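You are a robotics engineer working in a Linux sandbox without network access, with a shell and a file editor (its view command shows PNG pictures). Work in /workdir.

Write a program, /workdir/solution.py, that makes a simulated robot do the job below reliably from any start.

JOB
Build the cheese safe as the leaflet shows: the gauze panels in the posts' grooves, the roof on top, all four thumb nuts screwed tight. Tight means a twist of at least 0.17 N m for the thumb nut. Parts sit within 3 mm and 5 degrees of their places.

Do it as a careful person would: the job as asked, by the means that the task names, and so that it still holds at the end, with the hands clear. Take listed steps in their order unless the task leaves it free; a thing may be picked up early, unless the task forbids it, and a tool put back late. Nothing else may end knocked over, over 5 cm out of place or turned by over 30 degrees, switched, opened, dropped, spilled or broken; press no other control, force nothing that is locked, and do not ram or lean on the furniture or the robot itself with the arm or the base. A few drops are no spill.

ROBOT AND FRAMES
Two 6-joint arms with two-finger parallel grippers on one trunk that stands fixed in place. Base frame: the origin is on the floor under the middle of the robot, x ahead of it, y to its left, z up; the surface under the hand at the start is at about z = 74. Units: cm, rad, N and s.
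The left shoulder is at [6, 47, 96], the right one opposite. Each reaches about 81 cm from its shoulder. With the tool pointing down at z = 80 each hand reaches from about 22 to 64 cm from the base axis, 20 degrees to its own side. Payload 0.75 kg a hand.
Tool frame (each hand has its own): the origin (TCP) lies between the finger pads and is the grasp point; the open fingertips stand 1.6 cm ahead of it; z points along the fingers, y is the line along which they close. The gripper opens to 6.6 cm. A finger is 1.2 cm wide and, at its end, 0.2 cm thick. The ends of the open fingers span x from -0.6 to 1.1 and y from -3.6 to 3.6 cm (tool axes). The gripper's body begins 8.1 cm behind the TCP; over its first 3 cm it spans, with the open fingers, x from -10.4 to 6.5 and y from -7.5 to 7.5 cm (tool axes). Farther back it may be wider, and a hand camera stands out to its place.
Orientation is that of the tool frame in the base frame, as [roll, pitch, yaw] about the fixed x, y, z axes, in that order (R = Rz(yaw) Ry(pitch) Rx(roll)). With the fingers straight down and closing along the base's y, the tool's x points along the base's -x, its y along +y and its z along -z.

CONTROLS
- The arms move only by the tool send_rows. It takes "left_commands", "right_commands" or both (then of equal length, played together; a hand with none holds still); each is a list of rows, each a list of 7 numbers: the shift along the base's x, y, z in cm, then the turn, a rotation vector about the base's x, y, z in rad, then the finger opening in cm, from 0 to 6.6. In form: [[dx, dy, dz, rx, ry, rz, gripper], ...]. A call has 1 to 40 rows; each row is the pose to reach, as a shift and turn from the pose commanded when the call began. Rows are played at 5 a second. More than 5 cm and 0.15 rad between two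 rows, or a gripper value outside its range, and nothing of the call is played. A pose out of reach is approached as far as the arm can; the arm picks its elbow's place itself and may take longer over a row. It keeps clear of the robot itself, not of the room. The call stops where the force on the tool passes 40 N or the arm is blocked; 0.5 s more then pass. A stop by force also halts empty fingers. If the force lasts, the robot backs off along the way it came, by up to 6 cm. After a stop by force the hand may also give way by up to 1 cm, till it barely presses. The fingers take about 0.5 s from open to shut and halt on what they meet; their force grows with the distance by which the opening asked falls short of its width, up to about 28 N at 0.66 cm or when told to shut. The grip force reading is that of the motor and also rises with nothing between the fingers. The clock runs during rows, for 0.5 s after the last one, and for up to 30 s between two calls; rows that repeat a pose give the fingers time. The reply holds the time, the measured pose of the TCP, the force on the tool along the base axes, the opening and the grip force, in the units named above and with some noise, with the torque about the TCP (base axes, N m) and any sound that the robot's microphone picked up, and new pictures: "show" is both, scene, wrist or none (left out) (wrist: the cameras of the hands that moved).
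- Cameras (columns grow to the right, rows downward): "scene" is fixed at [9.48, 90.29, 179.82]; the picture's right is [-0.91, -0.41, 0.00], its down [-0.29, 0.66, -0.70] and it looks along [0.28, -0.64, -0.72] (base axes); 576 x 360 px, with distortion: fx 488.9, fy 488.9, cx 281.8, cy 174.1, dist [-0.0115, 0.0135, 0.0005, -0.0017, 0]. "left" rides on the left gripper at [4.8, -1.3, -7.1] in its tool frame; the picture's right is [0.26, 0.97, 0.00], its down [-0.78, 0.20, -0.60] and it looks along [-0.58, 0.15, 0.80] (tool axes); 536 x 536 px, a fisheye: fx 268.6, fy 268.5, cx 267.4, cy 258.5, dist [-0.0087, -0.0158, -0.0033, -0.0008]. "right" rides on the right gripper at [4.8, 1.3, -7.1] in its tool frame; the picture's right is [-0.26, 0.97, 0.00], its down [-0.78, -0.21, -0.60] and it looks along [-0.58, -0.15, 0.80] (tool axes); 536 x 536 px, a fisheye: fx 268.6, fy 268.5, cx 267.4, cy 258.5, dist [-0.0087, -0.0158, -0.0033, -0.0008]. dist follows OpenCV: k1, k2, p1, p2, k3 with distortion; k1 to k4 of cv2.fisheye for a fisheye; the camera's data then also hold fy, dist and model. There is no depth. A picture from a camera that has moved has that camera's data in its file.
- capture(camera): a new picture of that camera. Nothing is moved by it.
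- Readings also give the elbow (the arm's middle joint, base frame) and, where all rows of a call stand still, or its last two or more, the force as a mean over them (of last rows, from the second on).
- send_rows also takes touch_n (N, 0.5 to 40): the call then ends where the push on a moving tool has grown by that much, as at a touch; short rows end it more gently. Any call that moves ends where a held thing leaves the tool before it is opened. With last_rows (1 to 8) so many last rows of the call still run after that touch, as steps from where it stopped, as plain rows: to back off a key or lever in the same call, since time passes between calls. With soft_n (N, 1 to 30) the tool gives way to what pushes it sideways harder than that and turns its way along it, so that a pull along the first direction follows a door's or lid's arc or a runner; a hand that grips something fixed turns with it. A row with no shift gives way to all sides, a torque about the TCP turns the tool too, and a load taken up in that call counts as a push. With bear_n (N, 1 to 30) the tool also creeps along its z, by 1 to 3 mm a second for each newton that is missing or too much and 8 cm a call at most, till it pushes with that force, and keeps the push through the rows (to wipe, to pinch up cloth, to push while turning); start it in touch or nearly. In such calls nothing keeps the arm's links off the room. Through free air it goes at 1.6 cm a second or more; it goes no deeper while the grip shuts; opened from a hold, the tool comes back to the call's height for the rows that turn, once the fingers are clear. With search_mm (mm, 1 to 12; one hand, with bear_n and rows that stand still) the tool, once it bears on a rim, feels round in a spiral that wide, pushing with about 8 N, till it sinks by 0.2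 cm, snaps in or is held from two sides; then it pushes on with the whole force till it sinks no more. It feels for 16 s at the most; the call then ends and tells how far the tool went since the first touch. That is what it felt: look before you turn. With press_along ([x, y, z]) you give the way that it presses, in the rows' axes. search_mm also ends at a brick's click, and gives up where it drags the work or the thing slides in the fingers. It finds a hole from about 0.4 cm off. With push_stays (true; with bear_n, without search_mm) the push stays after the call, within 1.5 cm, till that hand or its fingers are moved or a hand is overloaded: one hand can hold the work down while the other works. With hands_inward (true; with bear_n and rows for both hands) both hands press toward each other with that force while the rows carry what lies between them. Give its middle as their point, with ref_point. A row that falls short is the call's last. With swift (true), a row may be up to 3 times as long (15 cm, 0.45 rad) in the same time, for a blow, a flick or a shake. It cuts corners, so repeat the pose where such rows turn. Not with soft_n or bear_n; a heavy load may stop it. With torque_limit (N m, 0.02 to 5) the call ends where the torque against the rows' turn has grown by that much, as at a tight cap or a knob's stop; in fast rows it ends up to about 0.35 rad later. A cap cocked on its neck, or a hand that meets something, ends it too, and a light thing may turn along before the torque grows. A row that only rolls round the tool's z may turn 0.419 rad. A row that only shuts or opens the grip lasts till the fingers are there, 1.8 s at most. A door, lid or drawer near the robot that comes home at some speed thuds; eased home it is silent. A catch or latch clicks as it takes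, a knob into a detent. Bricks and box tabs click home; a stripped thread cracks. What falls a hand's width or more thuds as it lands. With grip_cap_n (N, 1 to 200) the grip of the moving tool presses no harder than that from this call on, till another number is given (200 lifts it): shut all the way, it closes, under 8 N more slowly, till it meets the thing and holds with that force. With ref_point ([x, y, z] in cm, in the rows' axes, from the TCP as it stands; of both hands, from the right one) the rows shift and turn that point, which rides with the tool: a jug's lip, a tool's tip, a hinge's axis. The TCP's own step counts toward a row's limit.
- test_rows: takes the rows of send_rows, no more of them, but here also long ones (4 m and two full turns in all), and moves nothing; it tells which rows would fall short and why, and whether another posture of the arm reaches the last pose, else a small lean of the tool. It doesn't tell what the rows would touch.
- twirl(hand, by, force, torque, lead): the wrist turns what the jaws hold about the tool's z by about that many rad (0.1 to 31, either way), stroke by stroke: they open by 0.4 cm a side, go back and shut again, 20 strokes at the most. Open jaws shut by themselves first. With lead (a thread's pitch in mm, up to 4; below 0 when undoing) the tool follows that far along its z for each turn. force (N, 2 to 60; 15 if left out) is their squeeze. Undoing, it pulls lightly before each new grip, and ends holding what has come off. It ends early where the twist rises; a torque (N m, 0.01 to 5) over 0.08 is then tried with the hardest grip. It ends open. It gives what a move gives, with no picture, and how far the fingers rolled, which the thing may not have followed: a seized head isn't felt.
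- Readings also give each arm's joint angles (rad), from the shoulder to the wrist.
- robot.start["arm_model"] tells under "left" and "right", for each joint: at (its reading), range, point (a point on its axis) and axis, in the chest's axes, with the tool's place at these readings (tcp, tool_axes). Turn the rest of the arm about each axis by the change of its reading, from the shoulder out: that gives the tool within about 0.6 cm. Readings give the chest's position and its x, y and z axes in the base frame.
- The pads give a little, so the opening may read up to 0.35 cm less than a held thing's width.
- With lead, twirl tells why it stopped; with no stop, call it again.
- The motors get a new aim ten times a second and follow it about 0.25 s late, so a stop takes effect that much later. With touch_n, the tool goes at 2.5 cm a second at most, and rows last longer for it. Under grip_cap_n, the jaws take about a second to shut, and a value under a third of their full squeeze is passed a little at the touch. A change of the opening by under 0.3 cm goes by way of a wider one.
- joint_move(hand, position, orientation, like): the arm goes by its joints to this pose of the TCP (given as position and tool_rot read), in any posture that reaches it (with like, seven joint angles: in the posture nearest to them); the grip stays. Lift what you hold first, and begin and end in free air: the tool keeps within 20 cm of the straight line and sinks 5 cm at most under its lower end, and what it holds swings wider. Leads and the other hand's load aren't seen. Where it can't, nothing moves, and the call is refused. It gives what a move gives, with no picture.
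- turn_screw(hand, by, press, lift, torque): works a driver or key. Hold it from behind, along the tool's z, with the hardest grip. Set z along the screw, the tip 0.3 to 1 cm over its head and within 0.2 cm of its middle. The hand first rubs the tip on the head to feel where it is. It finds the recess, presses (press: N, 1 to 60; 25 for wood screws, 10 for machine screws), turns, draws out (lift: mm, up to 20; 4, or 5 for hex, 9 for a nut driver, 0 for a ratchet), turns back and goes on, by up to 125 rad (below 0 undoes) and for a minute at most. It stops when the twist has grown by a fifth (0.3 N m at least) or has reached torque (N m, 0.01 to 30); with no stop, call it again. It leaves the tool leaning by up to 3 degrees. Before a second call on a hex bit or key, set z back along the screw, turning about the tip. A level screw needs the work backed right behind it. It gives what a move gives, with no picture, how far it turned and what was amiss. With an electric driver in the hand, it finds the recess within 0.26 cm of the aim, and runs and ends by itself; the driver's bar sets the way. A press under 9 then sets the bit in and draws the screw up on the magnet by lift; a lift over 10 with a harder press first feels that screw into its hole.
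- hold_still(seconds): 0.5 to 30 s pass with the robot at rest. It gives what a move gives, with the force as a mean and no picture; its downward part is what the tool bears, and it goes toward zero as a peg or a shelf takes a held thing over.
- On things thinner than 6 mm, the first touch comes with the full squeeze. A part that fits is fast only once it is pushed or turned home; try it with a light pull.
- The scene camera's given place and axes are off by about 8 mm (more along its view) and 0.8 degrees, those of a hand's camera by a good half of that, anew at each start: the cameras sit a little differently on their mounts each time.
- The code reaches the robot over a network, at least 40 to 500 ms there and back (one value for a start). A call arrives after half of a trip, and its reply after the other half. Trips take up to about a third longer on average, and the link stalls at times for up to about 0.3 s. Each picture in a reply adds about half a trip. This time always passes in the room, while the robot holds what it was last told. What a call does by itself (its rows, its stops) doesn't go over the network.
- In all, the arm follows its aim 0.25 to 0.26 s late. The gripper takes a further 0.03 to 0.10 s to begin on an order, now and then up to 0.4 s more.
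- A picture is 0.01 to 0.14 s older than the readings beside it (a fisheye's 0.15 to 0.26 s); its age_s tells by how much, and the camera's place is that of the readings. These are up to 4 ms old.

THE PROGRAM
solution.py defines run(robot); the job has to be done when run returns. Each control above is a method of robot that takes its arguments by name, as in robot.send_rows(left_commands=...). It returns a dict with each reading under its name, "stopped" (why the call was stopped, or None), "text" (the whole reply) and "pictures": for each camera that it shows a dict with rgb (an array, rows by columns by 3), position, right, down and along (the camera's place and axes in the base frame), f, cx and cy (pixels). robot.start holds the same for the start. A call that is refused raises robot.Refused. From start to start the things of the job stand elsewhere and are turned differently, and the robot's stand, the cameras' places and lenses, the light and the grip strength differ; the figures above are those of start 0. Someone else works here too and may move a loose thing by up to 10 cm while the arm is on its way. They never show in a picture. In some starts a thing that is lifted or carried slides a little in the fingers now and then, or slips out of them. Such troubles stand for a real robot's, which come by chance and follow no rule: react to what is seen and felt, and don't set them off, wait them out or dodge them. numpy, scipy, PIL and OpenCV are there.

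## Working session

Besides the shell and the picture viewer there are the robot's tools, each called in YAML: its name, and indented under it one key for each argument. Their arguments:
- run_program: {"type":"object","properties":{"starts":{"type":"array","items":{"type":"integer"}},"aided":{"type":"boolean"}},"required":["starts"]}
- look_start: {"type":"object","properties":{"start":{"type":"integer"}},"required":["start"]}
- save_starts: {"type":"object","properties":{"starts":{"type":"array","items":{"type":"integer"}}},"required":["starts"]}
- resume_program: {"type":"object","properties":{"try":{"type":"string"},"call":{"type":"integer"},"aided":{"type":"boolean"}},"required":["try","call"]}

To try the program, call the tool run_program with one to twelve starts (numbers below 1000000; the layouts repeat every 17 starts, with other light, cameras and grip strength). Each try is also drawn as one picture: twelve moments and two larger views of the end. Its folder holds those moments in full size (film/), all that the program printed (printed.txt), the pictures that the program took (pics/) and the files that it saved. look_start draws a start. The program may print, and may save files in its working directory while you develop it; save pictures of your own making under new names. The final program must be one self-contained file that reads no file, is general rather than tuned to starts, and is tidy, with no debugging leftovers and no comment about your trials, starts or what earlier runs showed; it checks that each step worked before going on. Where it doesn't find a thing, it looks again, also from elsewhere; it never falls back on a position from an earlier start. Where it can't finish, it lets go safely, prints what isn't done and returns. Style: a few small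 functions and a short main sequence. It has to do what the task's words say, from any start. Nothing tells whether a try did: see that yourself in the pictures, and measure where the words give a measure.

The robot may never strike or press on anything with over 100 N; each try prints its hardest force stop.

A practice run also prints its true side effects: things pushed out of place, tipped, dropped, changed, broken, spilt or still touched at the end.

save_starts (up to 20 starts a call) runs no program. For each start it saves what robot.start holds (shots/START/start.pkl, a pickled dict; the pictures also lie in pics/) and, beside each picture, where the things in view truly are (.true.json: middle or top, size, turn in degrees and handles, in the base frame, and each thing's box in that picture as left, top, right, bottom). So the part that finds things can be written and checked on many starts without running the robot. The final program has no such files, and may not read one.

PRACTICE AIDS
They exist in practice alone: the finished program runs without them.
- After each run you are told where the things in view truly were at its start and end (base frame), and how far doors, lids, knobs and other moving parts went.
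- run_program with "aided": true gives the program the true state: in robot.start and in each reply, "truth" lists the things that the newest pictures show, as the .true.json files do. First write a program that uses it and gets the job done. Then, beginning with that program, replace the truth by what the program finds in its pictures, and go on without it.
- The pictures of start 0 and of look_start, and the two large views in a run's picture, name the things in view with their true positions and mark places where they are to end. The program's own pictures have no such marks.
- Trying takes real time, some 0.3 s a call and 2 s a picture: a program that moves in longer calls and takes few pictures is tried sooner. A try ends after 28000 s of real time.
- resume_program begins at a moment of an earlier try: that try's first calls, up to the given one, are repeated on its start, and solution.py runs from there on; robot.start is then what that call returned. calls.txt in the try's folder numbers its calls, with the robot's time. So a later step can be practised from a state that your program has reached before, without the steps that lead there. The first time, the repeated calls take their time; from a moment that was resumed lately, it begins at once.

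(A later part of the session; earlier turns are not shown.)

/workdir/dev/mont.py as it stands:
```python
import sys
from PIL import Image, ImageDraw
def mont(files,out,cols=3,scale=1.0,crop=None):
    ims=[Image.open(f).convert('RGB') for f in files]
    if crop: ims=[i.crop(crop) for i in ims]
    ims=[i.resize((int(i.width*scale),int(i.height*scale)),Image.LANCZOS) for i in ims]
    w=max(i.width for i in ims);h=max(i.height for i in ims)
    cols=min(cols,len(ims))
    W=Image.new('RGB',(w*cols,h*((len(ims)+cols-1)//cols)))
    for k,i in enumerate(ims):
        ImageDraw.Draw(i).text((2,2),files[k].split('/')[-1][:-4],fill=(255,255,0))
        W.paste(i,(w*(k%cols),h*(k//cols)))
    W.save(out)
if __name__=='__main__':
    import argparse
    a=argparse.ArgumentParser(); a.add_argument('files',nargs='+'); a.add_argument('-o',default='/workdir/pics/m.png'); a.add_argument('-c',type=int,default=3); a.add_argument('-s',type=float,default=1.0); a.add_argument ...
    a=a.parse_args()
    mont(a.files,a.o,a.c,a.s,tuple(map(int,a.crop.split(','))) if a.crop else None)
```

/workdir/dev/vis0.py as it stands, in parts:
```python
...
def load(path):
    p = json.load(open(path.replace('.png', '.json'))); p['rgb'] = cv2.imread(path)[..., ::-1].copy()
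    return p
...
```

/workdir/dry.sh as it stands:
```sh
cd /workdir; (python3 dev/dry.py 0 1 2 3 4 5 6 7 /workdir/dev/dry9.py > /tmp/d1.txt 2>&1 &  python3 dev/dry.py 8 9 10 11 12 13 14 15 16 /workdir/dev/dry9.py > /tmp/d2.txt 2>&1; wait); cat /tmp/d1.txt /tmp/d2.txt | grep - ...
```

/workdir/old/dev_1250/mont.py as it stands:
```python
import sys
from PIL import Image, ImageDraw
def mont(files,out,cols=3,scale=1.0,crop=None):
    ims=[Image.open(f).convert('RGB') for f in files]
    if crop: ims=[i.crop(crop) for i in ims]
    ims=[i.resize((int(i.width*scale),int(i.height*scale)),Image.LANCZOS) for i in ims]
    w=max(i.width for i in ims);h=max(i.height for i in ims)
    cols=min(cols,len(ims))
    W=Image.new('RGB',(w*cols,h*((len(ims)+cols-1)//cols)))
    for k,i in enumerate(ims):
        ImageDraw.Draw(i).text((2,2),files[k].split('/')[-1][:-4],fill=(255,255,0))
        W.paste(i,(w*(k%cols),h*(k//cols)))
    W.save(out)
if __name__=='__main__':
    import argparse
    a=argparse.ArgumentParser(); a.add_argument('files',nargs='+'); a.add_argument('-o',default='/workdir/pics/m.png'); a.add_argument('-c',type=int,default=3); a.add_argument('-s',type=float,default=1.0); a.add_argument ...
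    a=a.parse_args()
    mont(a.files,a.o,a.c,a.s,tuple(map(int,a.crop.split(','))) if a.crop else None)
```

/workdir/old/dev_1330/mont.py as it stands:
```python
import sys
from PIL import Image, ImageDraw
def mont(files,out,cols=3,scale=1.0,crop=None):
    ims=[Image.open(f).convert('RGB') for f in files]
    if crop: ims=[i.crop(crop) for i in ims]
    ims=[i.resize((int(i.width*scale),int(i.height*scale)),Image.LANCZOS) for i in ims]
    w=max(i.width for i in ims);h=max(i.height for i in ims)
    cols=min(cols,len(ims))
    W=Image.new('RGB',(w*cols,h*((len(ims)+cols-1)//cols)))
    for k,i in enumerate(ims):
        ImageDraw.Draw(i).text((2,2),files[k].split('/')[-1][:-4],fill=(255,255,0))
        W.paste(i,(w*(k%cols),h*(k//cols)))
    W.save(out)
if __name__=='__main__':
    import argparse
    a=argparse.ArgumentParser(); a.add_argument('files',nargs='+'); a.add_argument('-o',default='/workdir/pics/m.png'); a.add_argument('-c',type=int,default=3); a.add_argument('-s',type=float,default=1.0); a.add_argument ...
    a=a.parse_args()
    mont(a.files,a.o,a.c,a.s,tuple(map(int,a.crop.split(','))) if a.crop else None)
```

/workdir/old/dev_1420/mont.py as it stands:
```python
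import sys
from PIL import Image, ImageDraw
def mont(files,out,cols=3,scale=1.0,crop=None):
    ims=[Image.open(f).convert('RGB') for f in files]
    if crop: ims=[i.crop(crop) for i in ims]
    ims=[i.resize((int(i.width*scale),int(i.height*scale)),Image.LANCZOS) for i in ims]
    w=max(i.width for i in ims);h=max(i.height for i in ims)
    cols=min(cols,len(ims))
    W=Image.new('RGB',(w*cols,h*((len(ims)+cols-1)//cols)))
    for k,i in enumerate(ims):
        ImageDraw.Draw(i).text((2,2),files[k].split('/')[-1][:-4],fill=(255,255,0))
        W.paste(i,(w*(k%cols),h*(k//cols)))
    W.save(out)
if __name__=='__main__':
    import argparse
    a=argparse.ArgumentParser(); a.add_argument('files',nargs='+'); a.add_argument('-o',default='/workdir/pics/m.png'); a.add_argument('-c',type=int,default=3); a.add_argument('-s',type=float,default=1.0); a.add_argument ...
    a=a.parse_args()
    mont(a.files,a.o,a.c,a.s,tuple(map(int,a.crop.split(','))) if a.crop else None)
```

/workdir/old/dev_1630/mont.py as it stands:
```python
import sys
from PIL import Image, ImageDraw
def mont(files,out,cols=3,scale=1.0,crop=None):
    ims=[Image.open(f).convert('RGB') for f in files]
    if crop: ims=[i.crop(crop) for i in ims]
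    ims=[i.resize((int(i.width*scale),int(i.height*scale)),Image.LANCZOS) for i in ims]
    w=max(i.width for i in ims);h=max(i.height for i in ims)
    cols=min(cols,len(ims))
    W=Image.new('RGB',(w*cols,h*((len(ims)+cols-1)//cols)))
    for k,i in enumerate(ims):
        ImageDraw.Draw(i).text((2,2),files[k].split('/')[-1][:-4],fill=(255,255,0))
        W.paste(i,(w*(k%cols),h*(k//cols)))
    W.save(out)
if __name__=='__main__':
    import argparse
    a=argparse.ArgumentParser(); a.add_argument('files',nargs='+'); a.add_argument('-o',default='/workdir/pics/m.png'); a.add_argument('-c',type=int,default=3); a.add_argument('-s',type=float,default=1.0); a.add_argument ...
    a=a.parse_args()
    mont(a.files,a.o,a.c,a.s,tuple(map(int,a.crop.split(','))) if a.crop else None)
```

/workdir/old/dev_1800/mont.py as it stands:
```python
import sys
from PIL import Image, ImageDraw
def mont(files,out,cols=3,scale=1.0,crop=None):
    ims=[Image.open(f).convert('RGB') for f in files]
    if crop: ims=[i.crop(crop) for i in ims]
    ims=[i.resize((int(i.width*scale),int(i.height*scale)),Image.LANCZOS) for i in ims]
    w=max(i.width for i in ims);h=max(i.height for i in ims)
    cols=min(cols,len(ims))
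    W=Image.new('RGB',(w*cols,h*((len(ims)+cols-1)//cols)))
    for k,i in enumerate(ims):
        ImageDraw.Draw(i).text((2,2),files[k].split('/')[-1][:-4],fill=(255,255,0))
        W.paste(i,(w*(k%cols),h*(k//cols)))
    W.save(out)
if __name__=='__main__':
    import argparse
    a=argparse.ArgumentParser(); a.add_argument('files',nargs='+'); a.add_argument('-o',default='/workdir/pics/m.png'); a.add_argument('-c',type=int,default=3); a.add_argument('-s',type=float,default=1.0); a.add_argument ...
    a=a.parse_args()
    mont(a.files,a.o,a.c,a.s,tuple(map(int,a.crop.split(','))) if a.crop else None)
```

```bash
cd /workdir; grep -E "site|slide|slid|BLOCKED|route|pick|at post|placed|STOP|SLIPPED|MISFIT|MOVED| in " runs/040_start170/trace.txt | cut -c1-175 | head -70
```

```text
c8 t36 site [38.44+14.34j] [77.69] 62.53 40236.86 edge 30.00 [9.41 0.   0.   0.  ] [0. 0. 0. 0.]
c8 t36 slide 4.83 0.00 left [-8.24  8.02  0.77]
c11 t49 in [0.04 -0.02 0.02|2 -2 -1]
c13 t52 slid [0.18 -0.14 0.07|-3 -4 -6] [0.25 -0.23 -0.00|-0 -0 -15] 1.34 [16.6, -15.5, -9.0]
c14 t55 slid [-0.05 -0.01 0.05|-0 -3 -9] [-0.07 -0.10 -0.00|0 -0 -13] 1.34 [14.0, -14.6, -9.4]
c15 t58 slid [-0.13 -0.07 0.01|-1 3 -10] [-0.17 -0.14 -0.00|0 -0 -17] 1.35 [10.7, -11.9, -10.3]
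c16 t61 slid [-0.10 -0.17 -0.01|3 -1 -2] [-0.56 -0.57 -0.01|0 -0 -50] 1.37 [11.0, -14.6, -9.1]
c17 t64 slid [-0.15 -0.00 -0.01|-4 1 -5] [-0.67 -0.50 -0.01|0 -0 -65] 1.49 [10.3, -15.3, -8.9]
c18 t67 slid [-0.20 -0.01 0.02|-1 0 -10] [-0.45 -0.25 -0.01|0 -0 -41] 1.50 [6.4, -11.6, -8.6]
c22 t78 site [39.44+14.69j] [65.19] 82.67 112.02 edge 30.00 [6.71 0.   0.   0.  ] [0.18 0.   0.   0.  ]
c22 t78 slide 0.31 0.00 left [-10.02   6.24   0.77]
c24 t85 in [0.03 0.05 0.02|-3 0 0]
c26 t88 slid [-0.17 0.48 0.00|7 -2 19] [-0.07 0.53 0.00|0 -0 31] 1.32 [5.3, -15.5, -7.6]
c30 t96 site [40.85+13.81j] [56.4] 107.32 966.37 edge 30.00 [13.48  0.64  0.    0.  ] [7.17 0.   0.   0.  ]
c30 t96 slide 1.12 0.00 left [ 8.24 -8.02  0.77]
c32 t104 in [0.07 -0.26 0.11|10 2 -1]
c34 t108 slid [0.32 0.25 0.04|8 -6 -2] [0.40 0.41 0.00|0 0 -6] 1.33 [-20.4, 16.7, 3.1]
c38 t117 site [39.72+14.35j] [65.89] 80.56 95.45 edge 30.00 [9.62 0.   0.   0.  ] [0.59 0.   0.   0.  ]
c38 t117 route post 4.03 left lean 0.00 [41.34  3.67 75.98] True
c41 t126 pick post left [0.09 -0.10 0.05|5 0 1] 2.31
c43 t134 at post [0.06 0.20 3.24|10 -3 5] 3.25 in hand [0.26 0.01 8.38] lean 1 0.48 2.31 [3.7, -3.8, 4.8]
c44 t138 at post [-0.34 0.04 0.27|-0 36 -2] 0.30 in hand [0.29 0.01 8.45] lean 2 0.47 2.31 [-3.0, 4.2, 3.5]
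c45 t140 at post [-0.38 0.01 0.02|-7 11 -2] 0.04 in hand [0.28 0.01 8.47] lean 2 0.45 2.31 [-1.5, 1.0, 9.4]
c47 t144 placed [-0.00 0.02 -0.01|-3 -0 -6] 0.37 0
c47 t144 route post 3.91 left lean 12.00 [50.92 17.73 75.98] True
c50 t154 pick post left [0.07 -0.01 0.04|-0 0 -0] 2.33
c52 t163 at post [-0.15 -0.07 3.01|-3 4 -5] 3.02 in hand [0.01 0.12 8.6 ] lean 12 0.76 2.33 [4.4, -2.3, 4.6]
c53 t166 at post [-0.10 -0.01 0.52|-1 -5 3] 0.53 in hand [0.03 0.13 8.57] lean 12 0.64 2.33 [4.6, -4.2, 5.7]
c54 t168 at post [-0.08 -0.02 0.03|-5 -4 2] 0.04 in hand [0.04 0.11 8.59] lean 13 0.66 2.33 [4.2, -1.7, 11.2]
c56 t172 placed [-0.06 0.02 -0.01|-2 5 -1] 0.70 158
c56 t172 route post 4.58 left lean 24.00 [30.62 10.94 75.96] True
c59 t180 pick post left [0.01 -0.03 0.16|4 -5 -2] 2.29
c61 t187 at post [-0.09 -0.21 2.99|4 1 0] 3.00 in hand [0.45 0.01 8.52] lean 25 0.49 2.29 [0.6, -2.9, 5.4]
c62 t190 at post [-0.03 0.03 0.55|4 9 -4] 0.56 in hand [0.42 0.01 8.49] lean 25 0.47 2.29 [-0.2, -2.1, 4.9]
c63 t193 at post [0.07 -0.03 -0.03|3 0 -6] -0.02 in hand [0.41 0.01 8.49] lean 26 0.47 2.29 [-1.6, 3.4, 6.5]
c65 t197 placed [0.00 -0.01 -0.01|4 2 -4] 0.40 28
c65 t197 route post 14.88 left lean 24.00 [40.17 25.   75.97] True
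c68 t206 pick post left [0.07 -0.02 0.08|-2 -0 -6] 2.31
c70 t213 at post [0.20 -0.05 2.99|-1 1 8] 2.99 in hand [-0.02  0.27  8.58] lean 24 0.57 2.30 [1.9, -2.5, 5.6]
c71 t216 at post [-0.15 0.22 1.37|-46 -1 3] 1.41 in hand [-0.    0.23  8.54] lean 29 0.49 2.30 [2.4, -1.6, 15.9]
c73 t224 at post [-0.01 -1.45 3.08|-172 -4 -4] 3.24 in hand [0.01 0.33 8.48] lean 38 0.47 2.30 [10.1, -6.3, -3.8]
c74 t231 at post [-0.67 2.55 2.20|189 15 11] 2.39 in hand [0.02 0.17 8.52] lean 31 0.44 2.30 [-0.6, 3.0, 16.0]
c76 t237 at post [-0.11 -0.20 2.70|-6 14 13] 2.71 in hand [0.02 0.13 8.52] lean 31 0.00 2.30 [-0.7, 1.0, -10.1]
c77 t242 at post [-0.19 0.18 0.57|11 12 18] 0.58 in hand [0.01 0.15 8.52] lean 31 0.43 2.30 [1.3, -2.3, 6.5]
c78 t244 at post [-0.17 0.26 0.54|-30 2 29] 0.57 in hand [0.01 0.11 8.48] lean 34 0.52 2.30 [-0.1, -3.3, 13.4]
c80 t250 at post [-0.18 1.20 2.90|97 6 30] 2.99 in hand [ 0.01 -0.2   8.43] lean 29 0.35 2.30 [5.3, -14.5, -8.4]
c81 t256 at post [-0.26 -0.50 0.62|-58 24 20] 0.69 in hand [0.02 0.07 8.47] lean 33 0.47 2.30 [-1.5, -3.0, 8.3]
c82 t259   STOP stopped in row 7 (left hand): the arm was blocked; the commanded pose is now the measured one
c82 t259 at post [-0.49 -0.18 0.62|-80 14 41] 0.70 in hand [0.01 0.02 8.38] lean 39 0.69 2.30 [-13.9, -8.3, -7.7]
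c84 t264 at post [-0.51 0.48 0.72|53 -9 39] 0.78 in hand [ 0.03 -0.13 10.22] lean 35 0.41 2.30 [10.5, -7.1, -6.5]
c85 t267 at post [-0.77 0.37 0.70|52 12 20] 0.75 in hand [ 0.03 -0.13 10.22] lean 35 0.00 2.30 [6.1, -1.7, -5.5]
c86 t270 at post [-0.46 -1.33 -0.87|-113 8 22] -0.76 in hand [ 0.01 -0.27 11.82] lean 43 0.37 2.30 [-12.1, -1.1, -4.6]
c88 t279 at post [-0.42 -1.02 2.06|-81 1 23] 2.13 in hand [ 0.   -0.02 12.5 ] lean 48 0.36 2.30 [10.9, -7.6, -5.1]
c89 t284 at post [1.28 -0.04 2.82|-19 5 3] 2.83 in hand [ 0.    0.   12.54] lean 48 0.00 2.30 [11.7, -6.9, -4.1]
c91 t290 at post [-0.14 -0.53 2.98|-14 1 7] 2.99 in hand [ 0.    0.   12.54] lean 48 0.00 2.30 [11.1, -4.8, -5.8]
c92 t295 at post [0.81 0.08 0.69|10 -63 22] 0.75 in hand [ 0.   -0.   12.48] lean 48 0.00 2.30 [1.0, -3.2, 5.7]
c93 t299 at post [0.85 -0.12 -0.02|8 -63 27] 0.04 in hand [ 0.01 -0.   12.48] lean 48 0.00 2.30 [2.8, -1.0, 6.3]
c95 t305 placed [0.04 -0.02 -0.01|3 7 -0] 0.04 73
c96 t308 placed [0.04 -0.02 -0.01|3 7 -1] 0.02 72
c96 t308 SLIPPED
```

```bash
cd /workdir && awk '/TAKE OFF/{p=1} p' runs/040_start166/trace.txt | grep -vE "view|true nut" | cut -c1-170; python3 - <<'EOF'
import pickle,numpy as np
L=[l for l in pickle.load(open('/workdir/runs/040_start166/log.pkl','rb')) if l['kind']=='call']
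for k,l in list(enumerate(L))[-7:]:
    r=l['reply']; print(k+1,len(l['kw'].get('left_commands') or []),r['left_position'],r['left_tool_rot'],r['left_joint angles'] if 'left_joint angles' in r else '',' | '.join(x for x in r['text'].split('\n') if not x.startswith(('clock','left_','right_','chest','truth')))[:420])
EOF
```

```text
c342 t837 TAKE OFF
c344 t846 at nut [-0.21 -0.15 1.40|11 -2 8] 1.42 in hand [-0.2  -0.    1.93] lean 0 0.69 2.22 [2.1, -1.6, 5.2]
c345 t849 at nut [0.06 -0.03 0.10|23 -15 -1] 0.13 in hand [-0.24 -0.02  1.96] lean 2 0.65 2.22 [-7.1, 7.6, 5.6]
c347 t853 placed [0.02 -0.07 0.00|0 0 -2094] 0.77 75
c347 t853 route nut 15.03 left lean 46.79 [45. 50. 74.] False
c350 t861 pick nut left [0.05 0.10 0.04|-2 2 -4] 2.35
c353 t875 at nut [-0.00 0.10 1.63|2 3 -4] 1.63 in hand [-0.2   0.63  1.74] lean 47 0.72 2.35 [-7.6, -2.7, 6.2]
c354 t878 at nut [0.22 0.04 0.11|2 -11 -1] 0.12 in hand [-0.18  0.6   1.73] lean 47 0.68 2.35 [-7.1, -1.5, 8.5]
c356 t882 placed [1.10 -0.58 0.90|1129 -1733 -1880] 0.48 33
c356 t882 route nut 19.98 left lean 140.60 [35. 55. 74.] False
c359 t892 pick nut left [0.04 0.01 -0.21|0 2 -2] 2.24
c363 t908 at nut [0.35 0.15 1.03|-34 0 -4] -0.04 in hand [-0.33  1.08 -0.27] lean 139 0.65 2.24 [-18.7, 1.8, 15.2]
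c364 t911 at nut [-0.32 -0.12 0.21|-41 -12 -6] -0.02 in hand [-0.33  1.1  -0.24] lean 137 0.65 2.24 [-18.4, 3.6, 12.7]
360 5 [45.65, 49.42, 77.22] [3.122, 0.815, -0.679] [0.124, 0.935, 0.0, 1.285, -0.377, 1.658, 2.707] left joints allow a turn about the tool's z of: [5.76, -0.349]
361 29 [33.88, 55.76, 83.55] [3.08, -0.771, 0.075] [-0.571, 0.005, 0.0, 2.782, 2.229, 0.51, 0.466] left hand out of reach, approached as far as the arm can: row 24 (row 24: the arm would meet the robot's body; short by 0.9 cm and 0.0 rad) | left joints allow a turn about the tool's z of: [3.491, -2.618]
362 13 [33.57, 55.51, 83.58] [3.073, -0.763, 0.082] [-0.567, -0.009, 0.0, 2.789, 2.217, 0.497, 0.489] left hand out of reach, approached as far as the arm can: row 8 (row 8: the arm would meet the robot's body; short by 1.5 cm and 0.0 rad) | left joints allow a turn about the tool's z of: [3.491, -2.443]
363 28 [44.41, 49.93, 76.34] [3.134, 0.82, -0.658] [0.117, 0.922, 0.0, 1.353, -0.38, 1.609, 2.737] left joints allow a turn about the tool's z of: [5.76, -0.175]
364 11 [45.49, 49.93, 76.36] [-3.141, 0.796, -0.66] [0.113, 0.934, 0.0, 1.311, -0.379, 1.611, 2.723] left joints allow a turn about the tool's z of: [5.76, -0.349]
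365 2 [45.55, 49.57, 75.89] [3.135, 0.787, -0.667] [0.119, 0.942, 0.0, 1.307, -0.37, 1.6, 2.723] left joints allow a turn about the tool's z of: [5.76, -0.349]
366 31 [26.39, 44.95, 100.33] [-3.101, -0.017, -3.077] [0.061, -0.49, 0.0, 2.227, 0.042, 1.417, 0.119] left joints allow a turn about the tool's z of: [3.142, -2.793]
```

```bash
cd /workdir; python3 dev/mont.py runs/040_start170/v070.jpg runs/040_start170/v071.jpg runs/040_start170/v072.jpg runs/040_start170/v073.jpg runs/040_start170/v076.jpg runs/040_start170/v080.jpg -c 3 -s 0.6; awk '{c=substr($1,2)+0} c>=69 && c<=82' runs/040_start170/trace.txt | grep view | cut -c1-210; python3 - <<'EOF'
import pickle,numpy as np
L=[l for l in pickle.load(open('/workdir/runs/040_start170/log.pkl','rb')) if l['kind']=='call']
for k,l in list(enumerate(L))[69:83]:
    r=l['reply']; t=r.get('truth') or []
    print(k+1,r['left_position'],r['left_tool_rot'],np.round(r['left_joint angles'],2).tolist(),[(x['centre'],x['yaw'],x['tilt']) for x in t if 'post' in x['name'] and np.hypot(x['centre'][0]-39,x['centre'][1]-25)<5 or 'base' in x['name']])
EOF
```

```text
c70 t213   view l fing 0.88 (base:0.85/287 post:0.60/20 post:0.56/41 post:0.59/17) (post holder:0.70/10) (panel holder:0.28/86 panel:0.72/148 panel:0.69/104 panel:0.75/161) (post:0.57/281)
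c71 t216   view l fing 0.93 (base:0.81/309 post:0.65/17 post:0.55/47) LOST() (panel holder:0.32/98 panel:0.79/150 panel:0.62/92 panel:0.73/144) (post:0.49/281)
c72 t219   view l fing 1.00 (base:0.85/317 post:0.71/21 post:0.49/35 post:0.29/7) (post holder:1.00/23) (panel holder:0.85/67 panel:0.79/148 panel:0.64/96 panel:0.77/165) (post:0.47/272)
c73 t224   view r fing 0.88 (base:0.92/219 post:0.57/64 post:0.57/129 post:0.54/78) (panel holder:0.75/106 panel:0.53/75 panel:0.58/33 panel:0.73/51) (post:0.47/33) LOST()
c74 t231   view l fing 1.00 LOST(base:0.00/291 post:0.00/29 post:0.00/22) LOST(post holder:0.00/64) LOST(panel holder:0.00/64 panel:0.00/146 panel:0.00/83 panel:0.00/175) (post:0.44/268)
c75 t235   view l fing 0.99 LOST(base:0.00/298 post:0.00/20 post:0.00/48 post:0.00/16) LOST(post holder:0.00/34) LOST(panel holder:0.00/68 panel:0.00/156 panel:0.00/100 panel:0.00/173) (post:0.47/270)
c76 t237   view r fing 0.78 (base:0.93/198 post:0.57/66 post:0.58/132 post:0.54/82) (panel holder:0.70/105 panel:0.51/67 panel:0.53/30 panel:0.63/57) LOST(post:0.00/33) LOST()
c77 t242   view l fing 1.00 LOST(base:0.00/287 post:0.00/13 post:0.00/50 post:0.00/7) LOST(post holder:0.00/20) LOST(panel holder:0.00/75 panel:0.00/162 panel:0.00/85 panel:0.00/139) (post:0.43/279)
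c78 t244   view l fing 1.00 LOST(base:0.00/302 post:0.00/18 post:0.00/83) LOST(post holder:0.00/21) LOST(panel holder:0.00/75 panel:0.00/161 panel:0.00/83 panel:0.00/135) (post:0.52/263)
c79 t248   view l fing 1.00 LOST(base:0.00/306 post:0.00/25 post:0.00/11 post:0.00/13) LOST(post holder:0.00/45) LOST(panel holder:0.00/66 panel:0.00/152 panel:0.00/93 panel:0.00/178) (post:0.49/254)
c80 t250   view r fing 0.79 (base:0.92/199 post:0.55/79 post:0.53/131 post:0.56/81) (panel holder:0.75/107 panel:0.52/69 panel:0.52/33 panel:0.61/57) (post:0.35/33) LOST()
c81 t256   view l fing 0.93 LOST(base:0.00/281 post:0.00/9 post:0.00/52 post:0.00/13) LOST() LOST(panel holder:0.00/76 panel:0.00/168 panel:0.00/90 panel:0.00/125) (post:0.47/273)
c82 t259   view l fing 1.00 LOST(base:0.00/275 post:0.00/32 post:0.00/81) LOST(post holder:0.00/23) LOST(panel holder:0.00/77 panel:0.00/170 panel:0.00/85 panel:0.00/98) (post:0.69/242)
70 [40.22, 24.04, 87.74] [3.105, 0.452, 2.476] [0.59, 0.12, 0.0, 2.15, -0.02, 0.42, -0.05] [([40.9, 14.1, 75.0], 55.0, 0), ([40.3, 24.6, 84.0], -124.0, 0)]
71 [40.91, 23.96, 86.09] [3.101, 0.482, 2.468] [0.58, 0.17, 0.0, 2.17, 0.0, 0.32, -0.09] [([40.9, 14.1, 75.0], 55.0, 0), ([41.0, 24.6, 82.4], -126.0, 2)]
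72 [40.38, 24.15, 87.6] [3.099, 0.527, 2.463] [0.58, 0.11, 0.0, 2.21, 0.02, 0.3, -0.1] [([40.9, 14.1, 75.0], 55.0, 0), ([40.6, 24.7, 83.8], -126.0, 0)]
73 [40.32, 24.19, 87.59] [3.099, 0.527, 2.463] [0.58, 0.11, 0.0, 2.21, 0.02, 0.3, -0.1] [([40.9, 14.1, 75.0], 55.0, 0), ([40.5, 24.7, 83.8], -126.0, 0)]
74 [40.14, 24.29, 86.02] [3.075, 0.686, 2.454] [0.59, 0.13, 0.0, 2.35, 0.17, -0.02, -0.25] [([40.9, 14.1, 75.0], 55.0, 0), ([40.7, 24.2, 82.3], -126.0, 8)]
75 [39.97, 24.09, 87.43] [3.072, 0.562, 2.466] [0.61, 0.1, 0.0, 2.25, 2.99, -0.23, -3.05] [([40.9, 14.1, 75.0], 55.0, 0), ([41.6, 23.8, 84.5], -124.0, 5)]
76 [39.99, 24.0, 87.51] [3.088, 0.566, 2.492] [0.61, 0.1, 0.0, 2.25, 3.0, -0.23, -3.04] [([40.9, 14.1, 75.0], 55.0, 0), ([41.6, 23.7, 84.6], -124.0, 5)]
77 [40.16, 23.96, 85.31] [3.079, 0.576, 2.47] [0.61, 0.16, 0.0, 2.27, 2.94, -0.14, -3.0] [([40.9, 14.1, 75.0], 55.0, 0), ([41.9, 23.7, 82.4], -125.0, 6)]
78 [40.5, 23.78, 85.25] [3.093, 0.595, 2.491] [0.6, 0.17, 0.0, 2.26, 2.94, -0.11, -2.98] [([40.9, 14.1, 75.0], 55.0, 0), ([42.1, 23.5, 82.4], -124.0, 4)]
79 [40.1, 24.02, 87.5] [3.089, 0.626, 2.492] [0.61, 0.09, 0.0, 2.29, 2.95, -0.14, -2.99] [([40.9, 14.1, 75.0], 55.0, 0), ([41.8, 23.8, 84.6], -124.0, 5)]
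80 [40.07, 24.05, 87.49] [3.089, 0.625, 2.492] [0.61, 0.09, 0.0, 2.29, 2.95, -0.14, -2.99] [([40.9, 14.1, 75.0], 55.0, 0), ([41.7, 23.8, 84.6], -124.0, 5)]
81 [39.98, 24.12, 85.26] [3.079, 0.541, 2.475] [0.61, 0.16, 0.0, 2.25, 2.97, -0.19, -3.03] [([40.9, 14.1, 75.0], 55.0, 0), ([41.5, 24.0, 82.4], -124.0, 1)]
82 [40.41, 24.0, 85.19] [3.098, 0.625, 2.499] [0.6, 0.16, 0.0, 2.3, 2.88, -0.06, -2.92] [([40.9, 14.1, 75.0], 55.0, 0), ([41.8, 23.8, 82.3], -124.0, 1)]
83 [39.99, 24.66, 87.17] [3.109, 0.691, 2.51] [0.58, 0.08, 0.0, 2.35, 2.96, -0.01, -3.0] [([40.9, 14.1, 75.0], 55.0, 0), ([41.3, 24.2, 84.2], -124.0, 3)]
```

View /workdir/pics/m.png

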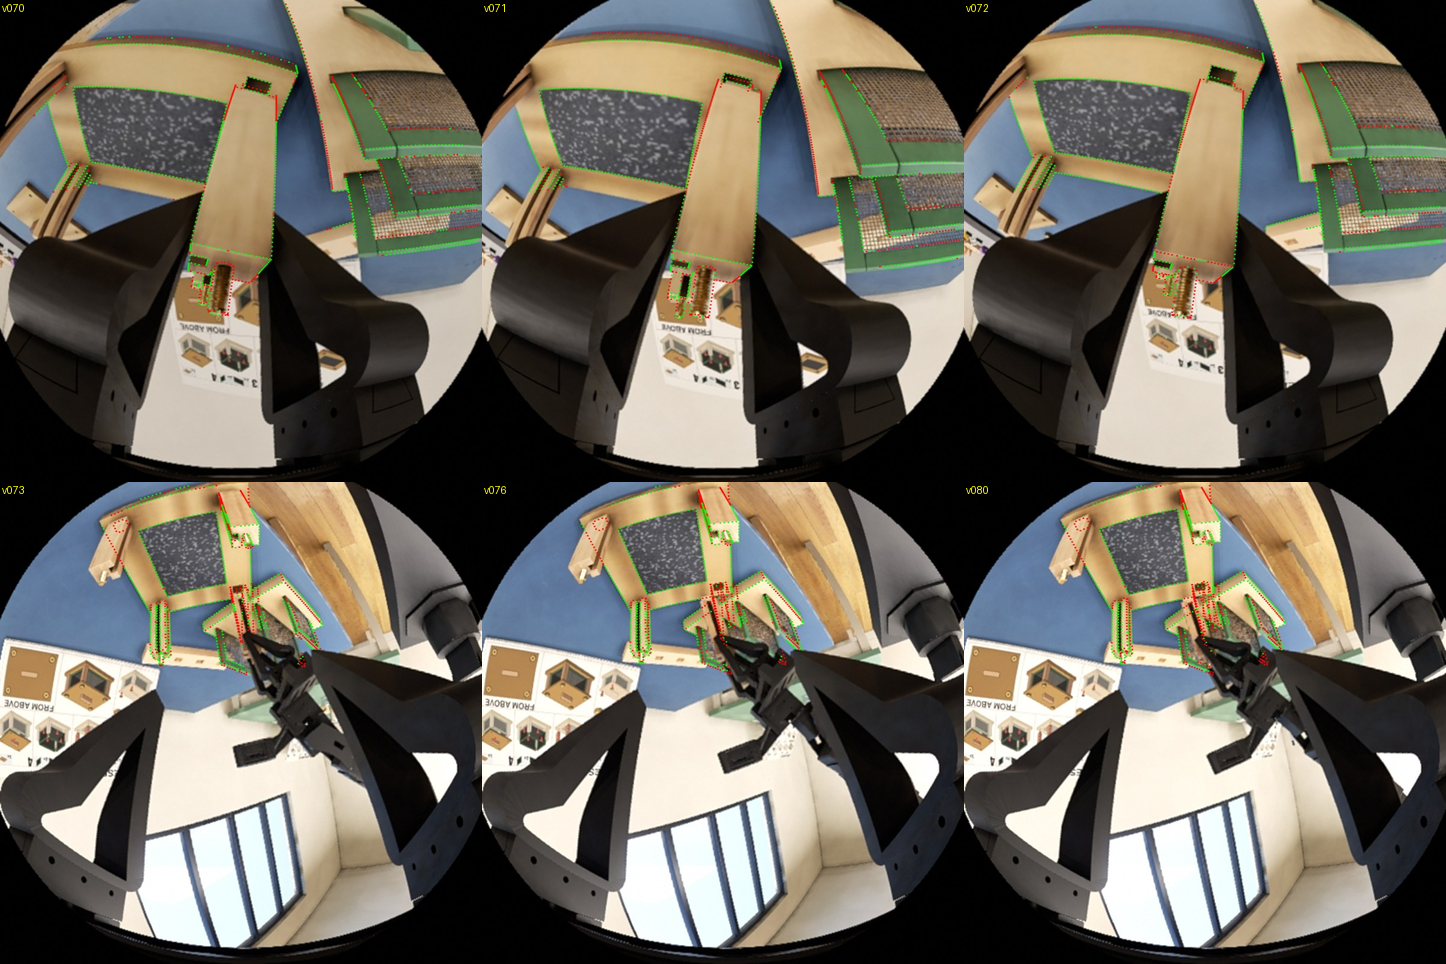

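```bash
cd /workdir; cat > dev/t50.py <<'EOF'
import pickle,glob,numpy as np
for d in sorted(glob.glob('/workdir/runs/0[34][7890]*/log.pkl')):
    if '/030' in d: continue
    L=[l for l in pickle.load(open(d,'rb')) if l['kind']=='call']
    Q=np.array([l['reply'][h+'_joint angles'] for l in L for h in ('left','right')])
    print(d.split('/')[-2][1:].replace('_start',':'),'el%.2f q4 %.2f q5 %.2f@%d'%(Q[:,3].max(),abs(Q[:,4]).max(),Q[:,5].min(),Q[:,5].argmin()//2+1),end='; ')
EOF
python3 dev/t50.py; echo; grep -n "LOW\|HIGH" dev/kin.py; sed -i 's/ | sed .*//' dry.sh; bash dry.sh | sed 's/np.float64//; s/([-0-9, ce]*) //g; s/| t[0-9]* c[0-9]* v[0-9]*//; s/ [0-9]*s$//' > /tmp/dry_old.txt; cut -c1-150 /tmp/dry_old.txt
```

```text
37:122 el2.44 q4 0.58 q5 0.35@295; 37:124 el2.43 q4 1.09 q5 0.28@168; 37:125 el2.37 q4 1.26 q5 0.47@227; 37:126 el2.57 q4 1.19 q5 0.32@148; 37:127 el2.59 q4 0.68 q5 0.41@111; 37:130 el2.69 q4 0.95 q5 0.29@153; 37:131 el2.44 q4 0.71 q5 0.31@206; 37:132 el2.49 q4 0.63 q5 0.55@77; 37:133 el2.57 q4 0.86 q5 0.38@186; 37:134 el2.37 q4 1.59 q5 0.36@214; 37:135 el2.56 q4 0.95 q5 0.27@136; 37:136 el2.53 q4 1.30 q5 0.23@255; 38:122 el2.33 q4 1.37 q5 0.46@27; 38:128 el2.57 q4 2.67 q5 0.46@80; 38:130 el2.83 q4 2.73 q5 0.49@70; 38:133 el2.60 q4 2.38 q5 0.48@9; 39:137 el2.65 q4 2.64 q5 0.41@164; 39:138 el2.67 q4 1.29 q5 0.41@139; 39:139 el2.75 q4 2.50 q5 0.43@228; 39:140 el2.65 q4 2.63 q5 0.39@153; 39:141 el2.76 q4 2.28 q5 0.26@158; 39:142 el2.37 q4 2.63 q5 0.29@172; 39:143 el2.59 q4 2.67 q5 0.39@207; 39:147 el2.69 q4 2.60 q5 0.42@14; 39:149 el2.48 q4 0.93 q5 0.45@160; 39:150 el2.57 q4 1.79 q5 0.40@255; 39:151 el2.53 q4 2.42 q5 0.36@170; 39:153 el2.52 q4 1.48 q5 0.35@76; 40:154 el2.66 q4 2.68 q5 0.40@354; 40:155 el2.67 q4 1.37 q5 0.47@156; 40:156 el2.46 q4 1.36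 q5 0.43@160; 40:159 el2.65 q4 2.73 q5 0.28@175; 40:161 el2.60 q4 0.69 q5 0.41@111; 40:164 el2.69 q4 1.90 q5 0.36@171; 40:166 el2.79 q4 2.23 q5 0.41@157; 40:170 el2.46 q4 3.00 q5 -0.23@75; 
12:LOW = np.array([-3.054, -1.815, 0.035, -3.054, -1.832, -3.054])
13:HIGH = np.array([3.054, 1.221, 3.106, 3.054, 2.199, 3.054])
0 slideL0.00:5 poL12:4 poL12:4 poL24:5 poL36:11 paL0:1 paL0:1 paL0:1 paL0:1 roR40:23 nuR40*:51 nuL0:20 nuR30*:29 nuL0:8 nuR30*:30 nuL0:8 nuR30*:29 nuL
1 slideL0.00:1 poL24:5 poL0:1 poL0:1 poL0:0 paL10:2 paL10:2 paL0:1 paL0:1 roR20:3 nuR0:8 nuR40*:43 nuL0:8 nuR15*:24 nuL0:8 nuR15*:25 nuL0:8  ((1.2), '
2 slideL0.00:6 poL12:3 poL0:1 poL0:1 poL0:0 paL10:2 paL0:1 paL0:1 paL0:1 roR20:3 nuR0:8 nuR0:8 nuR15*:25 nuL0:8 nuR15*:25 nuL0:8  ((1.9), 'hand left c
3 slideL0.00:5 poL24:5 poL0:1 poL0:1 poL0:0 paL10:3 paL10:2 paL0:1 paL0:1 roR20:3 nuR15*:32 nuR0:15 nuR0:14 nuR15*:25 nuL0:8 nuR15*:25 nuL0:8  ((1.7),
4 slideR0.00:7 poL24:20 poL12:5 poL12:4 poL24:4 paL10:4 paL10:2 paL0:1 paL0:1 roR20:3 nuR30*:33 nuR0:12 nuR40*:46 nuL0:8 nuR30*:32 nuL0:8 nuR15*:25 nu
5 slideR0.00:1 poL24*:23 poR0:1 poL24*:23 poL0:1 poL36:18 poL36:29 paL20:7 paL10:2 paL0:1 paL0:1 roR20:3 nuR40*:44 nuR0:8 nuR30*:29 nuL0:8 nuR0*:23 nu
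6 slideL0.00:1 slideR0.00:1 poL12*:21 poR12:2 poL24:8 poL24*:23 poL0:1 poL36:13 paL20:26 paL20:6 paL0:1 paL0:1 roR30:6 nuR0:27 nuR15*:30 nuL0:13 nuR30
7 nuR15:3 slideL1.20:13 poL0:1 poL0:1 poL12:3 poL12:2 paL0:1 paL0:1 paL0:1 paL0:1 roR40:15 nuR30*:29 nuL0:8 nuR30*:31 nuL0:8 nuL15*:29 nuL0:8 nuR30*:2
8 slideL0.00:6 poL24:5 poL0:1 poL0:1 poL0:0 paL10:2 paL10:2 paL0:1 paL0:1 roR20:3 nuR30*:39 nuR0:19 nuL30*:29 nuL0:8 nuL0:22 nuR30*:28 nuL0:8  ((1.1),
9 slideL0.00:9 poL0:1 poL0:1 poL0:1 poL0:0 paL0:1 paL0:1 paL0:1 paL0:1 roR30:9 nuR30*:29 nuL0:8 nuR30*:29 nuL0:8 nuR30*:29 nuL0:8 nuR15*:25 nuL0:8  ((
10 slideL0.00:5 poL12:14 poL12:2 poL12:4 poL24:4 paL10:2 paL10:2 paL0:1 paL0:1 roR20:3 nuR30*:38 nuR0:16 nuR0:8 nuR15*:26 nuL0:8 nuR30*:36 nuL0:8  ((1
11 nuR15:2 slideR0.00:1 poL12:2 poL0:1 poL0:1 poL0:0 paL10:2 paL10:6 paL0:1 paL0:1 roR20:4 nuR40*:50 nuL0:19 nuR15*:24 nuL0:8 nuR0:9 nuR15*:24 nuL0:8 
12 slideL0.00:0 poL24:11 poL0:1 poL0:2 poL12:1 paL10:3 paL10:2 paL0:1 paL0:1 roR20:3 nuR0:12 nuR0:8 nuR15*:24 nuL0:8 nuR40*:45 nuL0:8  ((0.9), 'hand l
13 slideL4.21:28 slideL0.00:7 poL12:8 poL0:1 poL0:1 poL12:1 paL10:2 paL10:2 paL0:1 paL0:1 roR20:3 nuR0:9 nuR15*:24 nuL0:8 nuR0:24 nuR15*:24 nuL0:8  ((
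14 slideR0.33:7 slideR0.00:1 poL12:4 poL0:1 poL0:1 poL0:0 paL10:2 paL10:2 paL0:1 paL0:1 roR20:3 nuR30*:36 nuR0:14 nuR0:8 nuL30*:30 nuL0:8 nuR15*:25 nu
15 slideL0.00:10 poL24*:24 poR12:2 poL24*:23 poL0:1 poL24:7 poL24:7 paL20:6 paL10:15 paL0:1 paL0:1 roR30:6 nuR0:25 nuR0:8 nuR15*:25 nuL0:8 nuR15*:25 n
16 slideL0.00:8 poL0:1 poL0:1 poL0:0 poL12:2 paL0:1 paL0:1 paL0:1 paL0:1 roR40:12 nuR30*:29 nuL0:8 nuR30*:33 nuL0:8 nuR30*:29 nuL0:8 nuR40*:37 nuL0:8 
```

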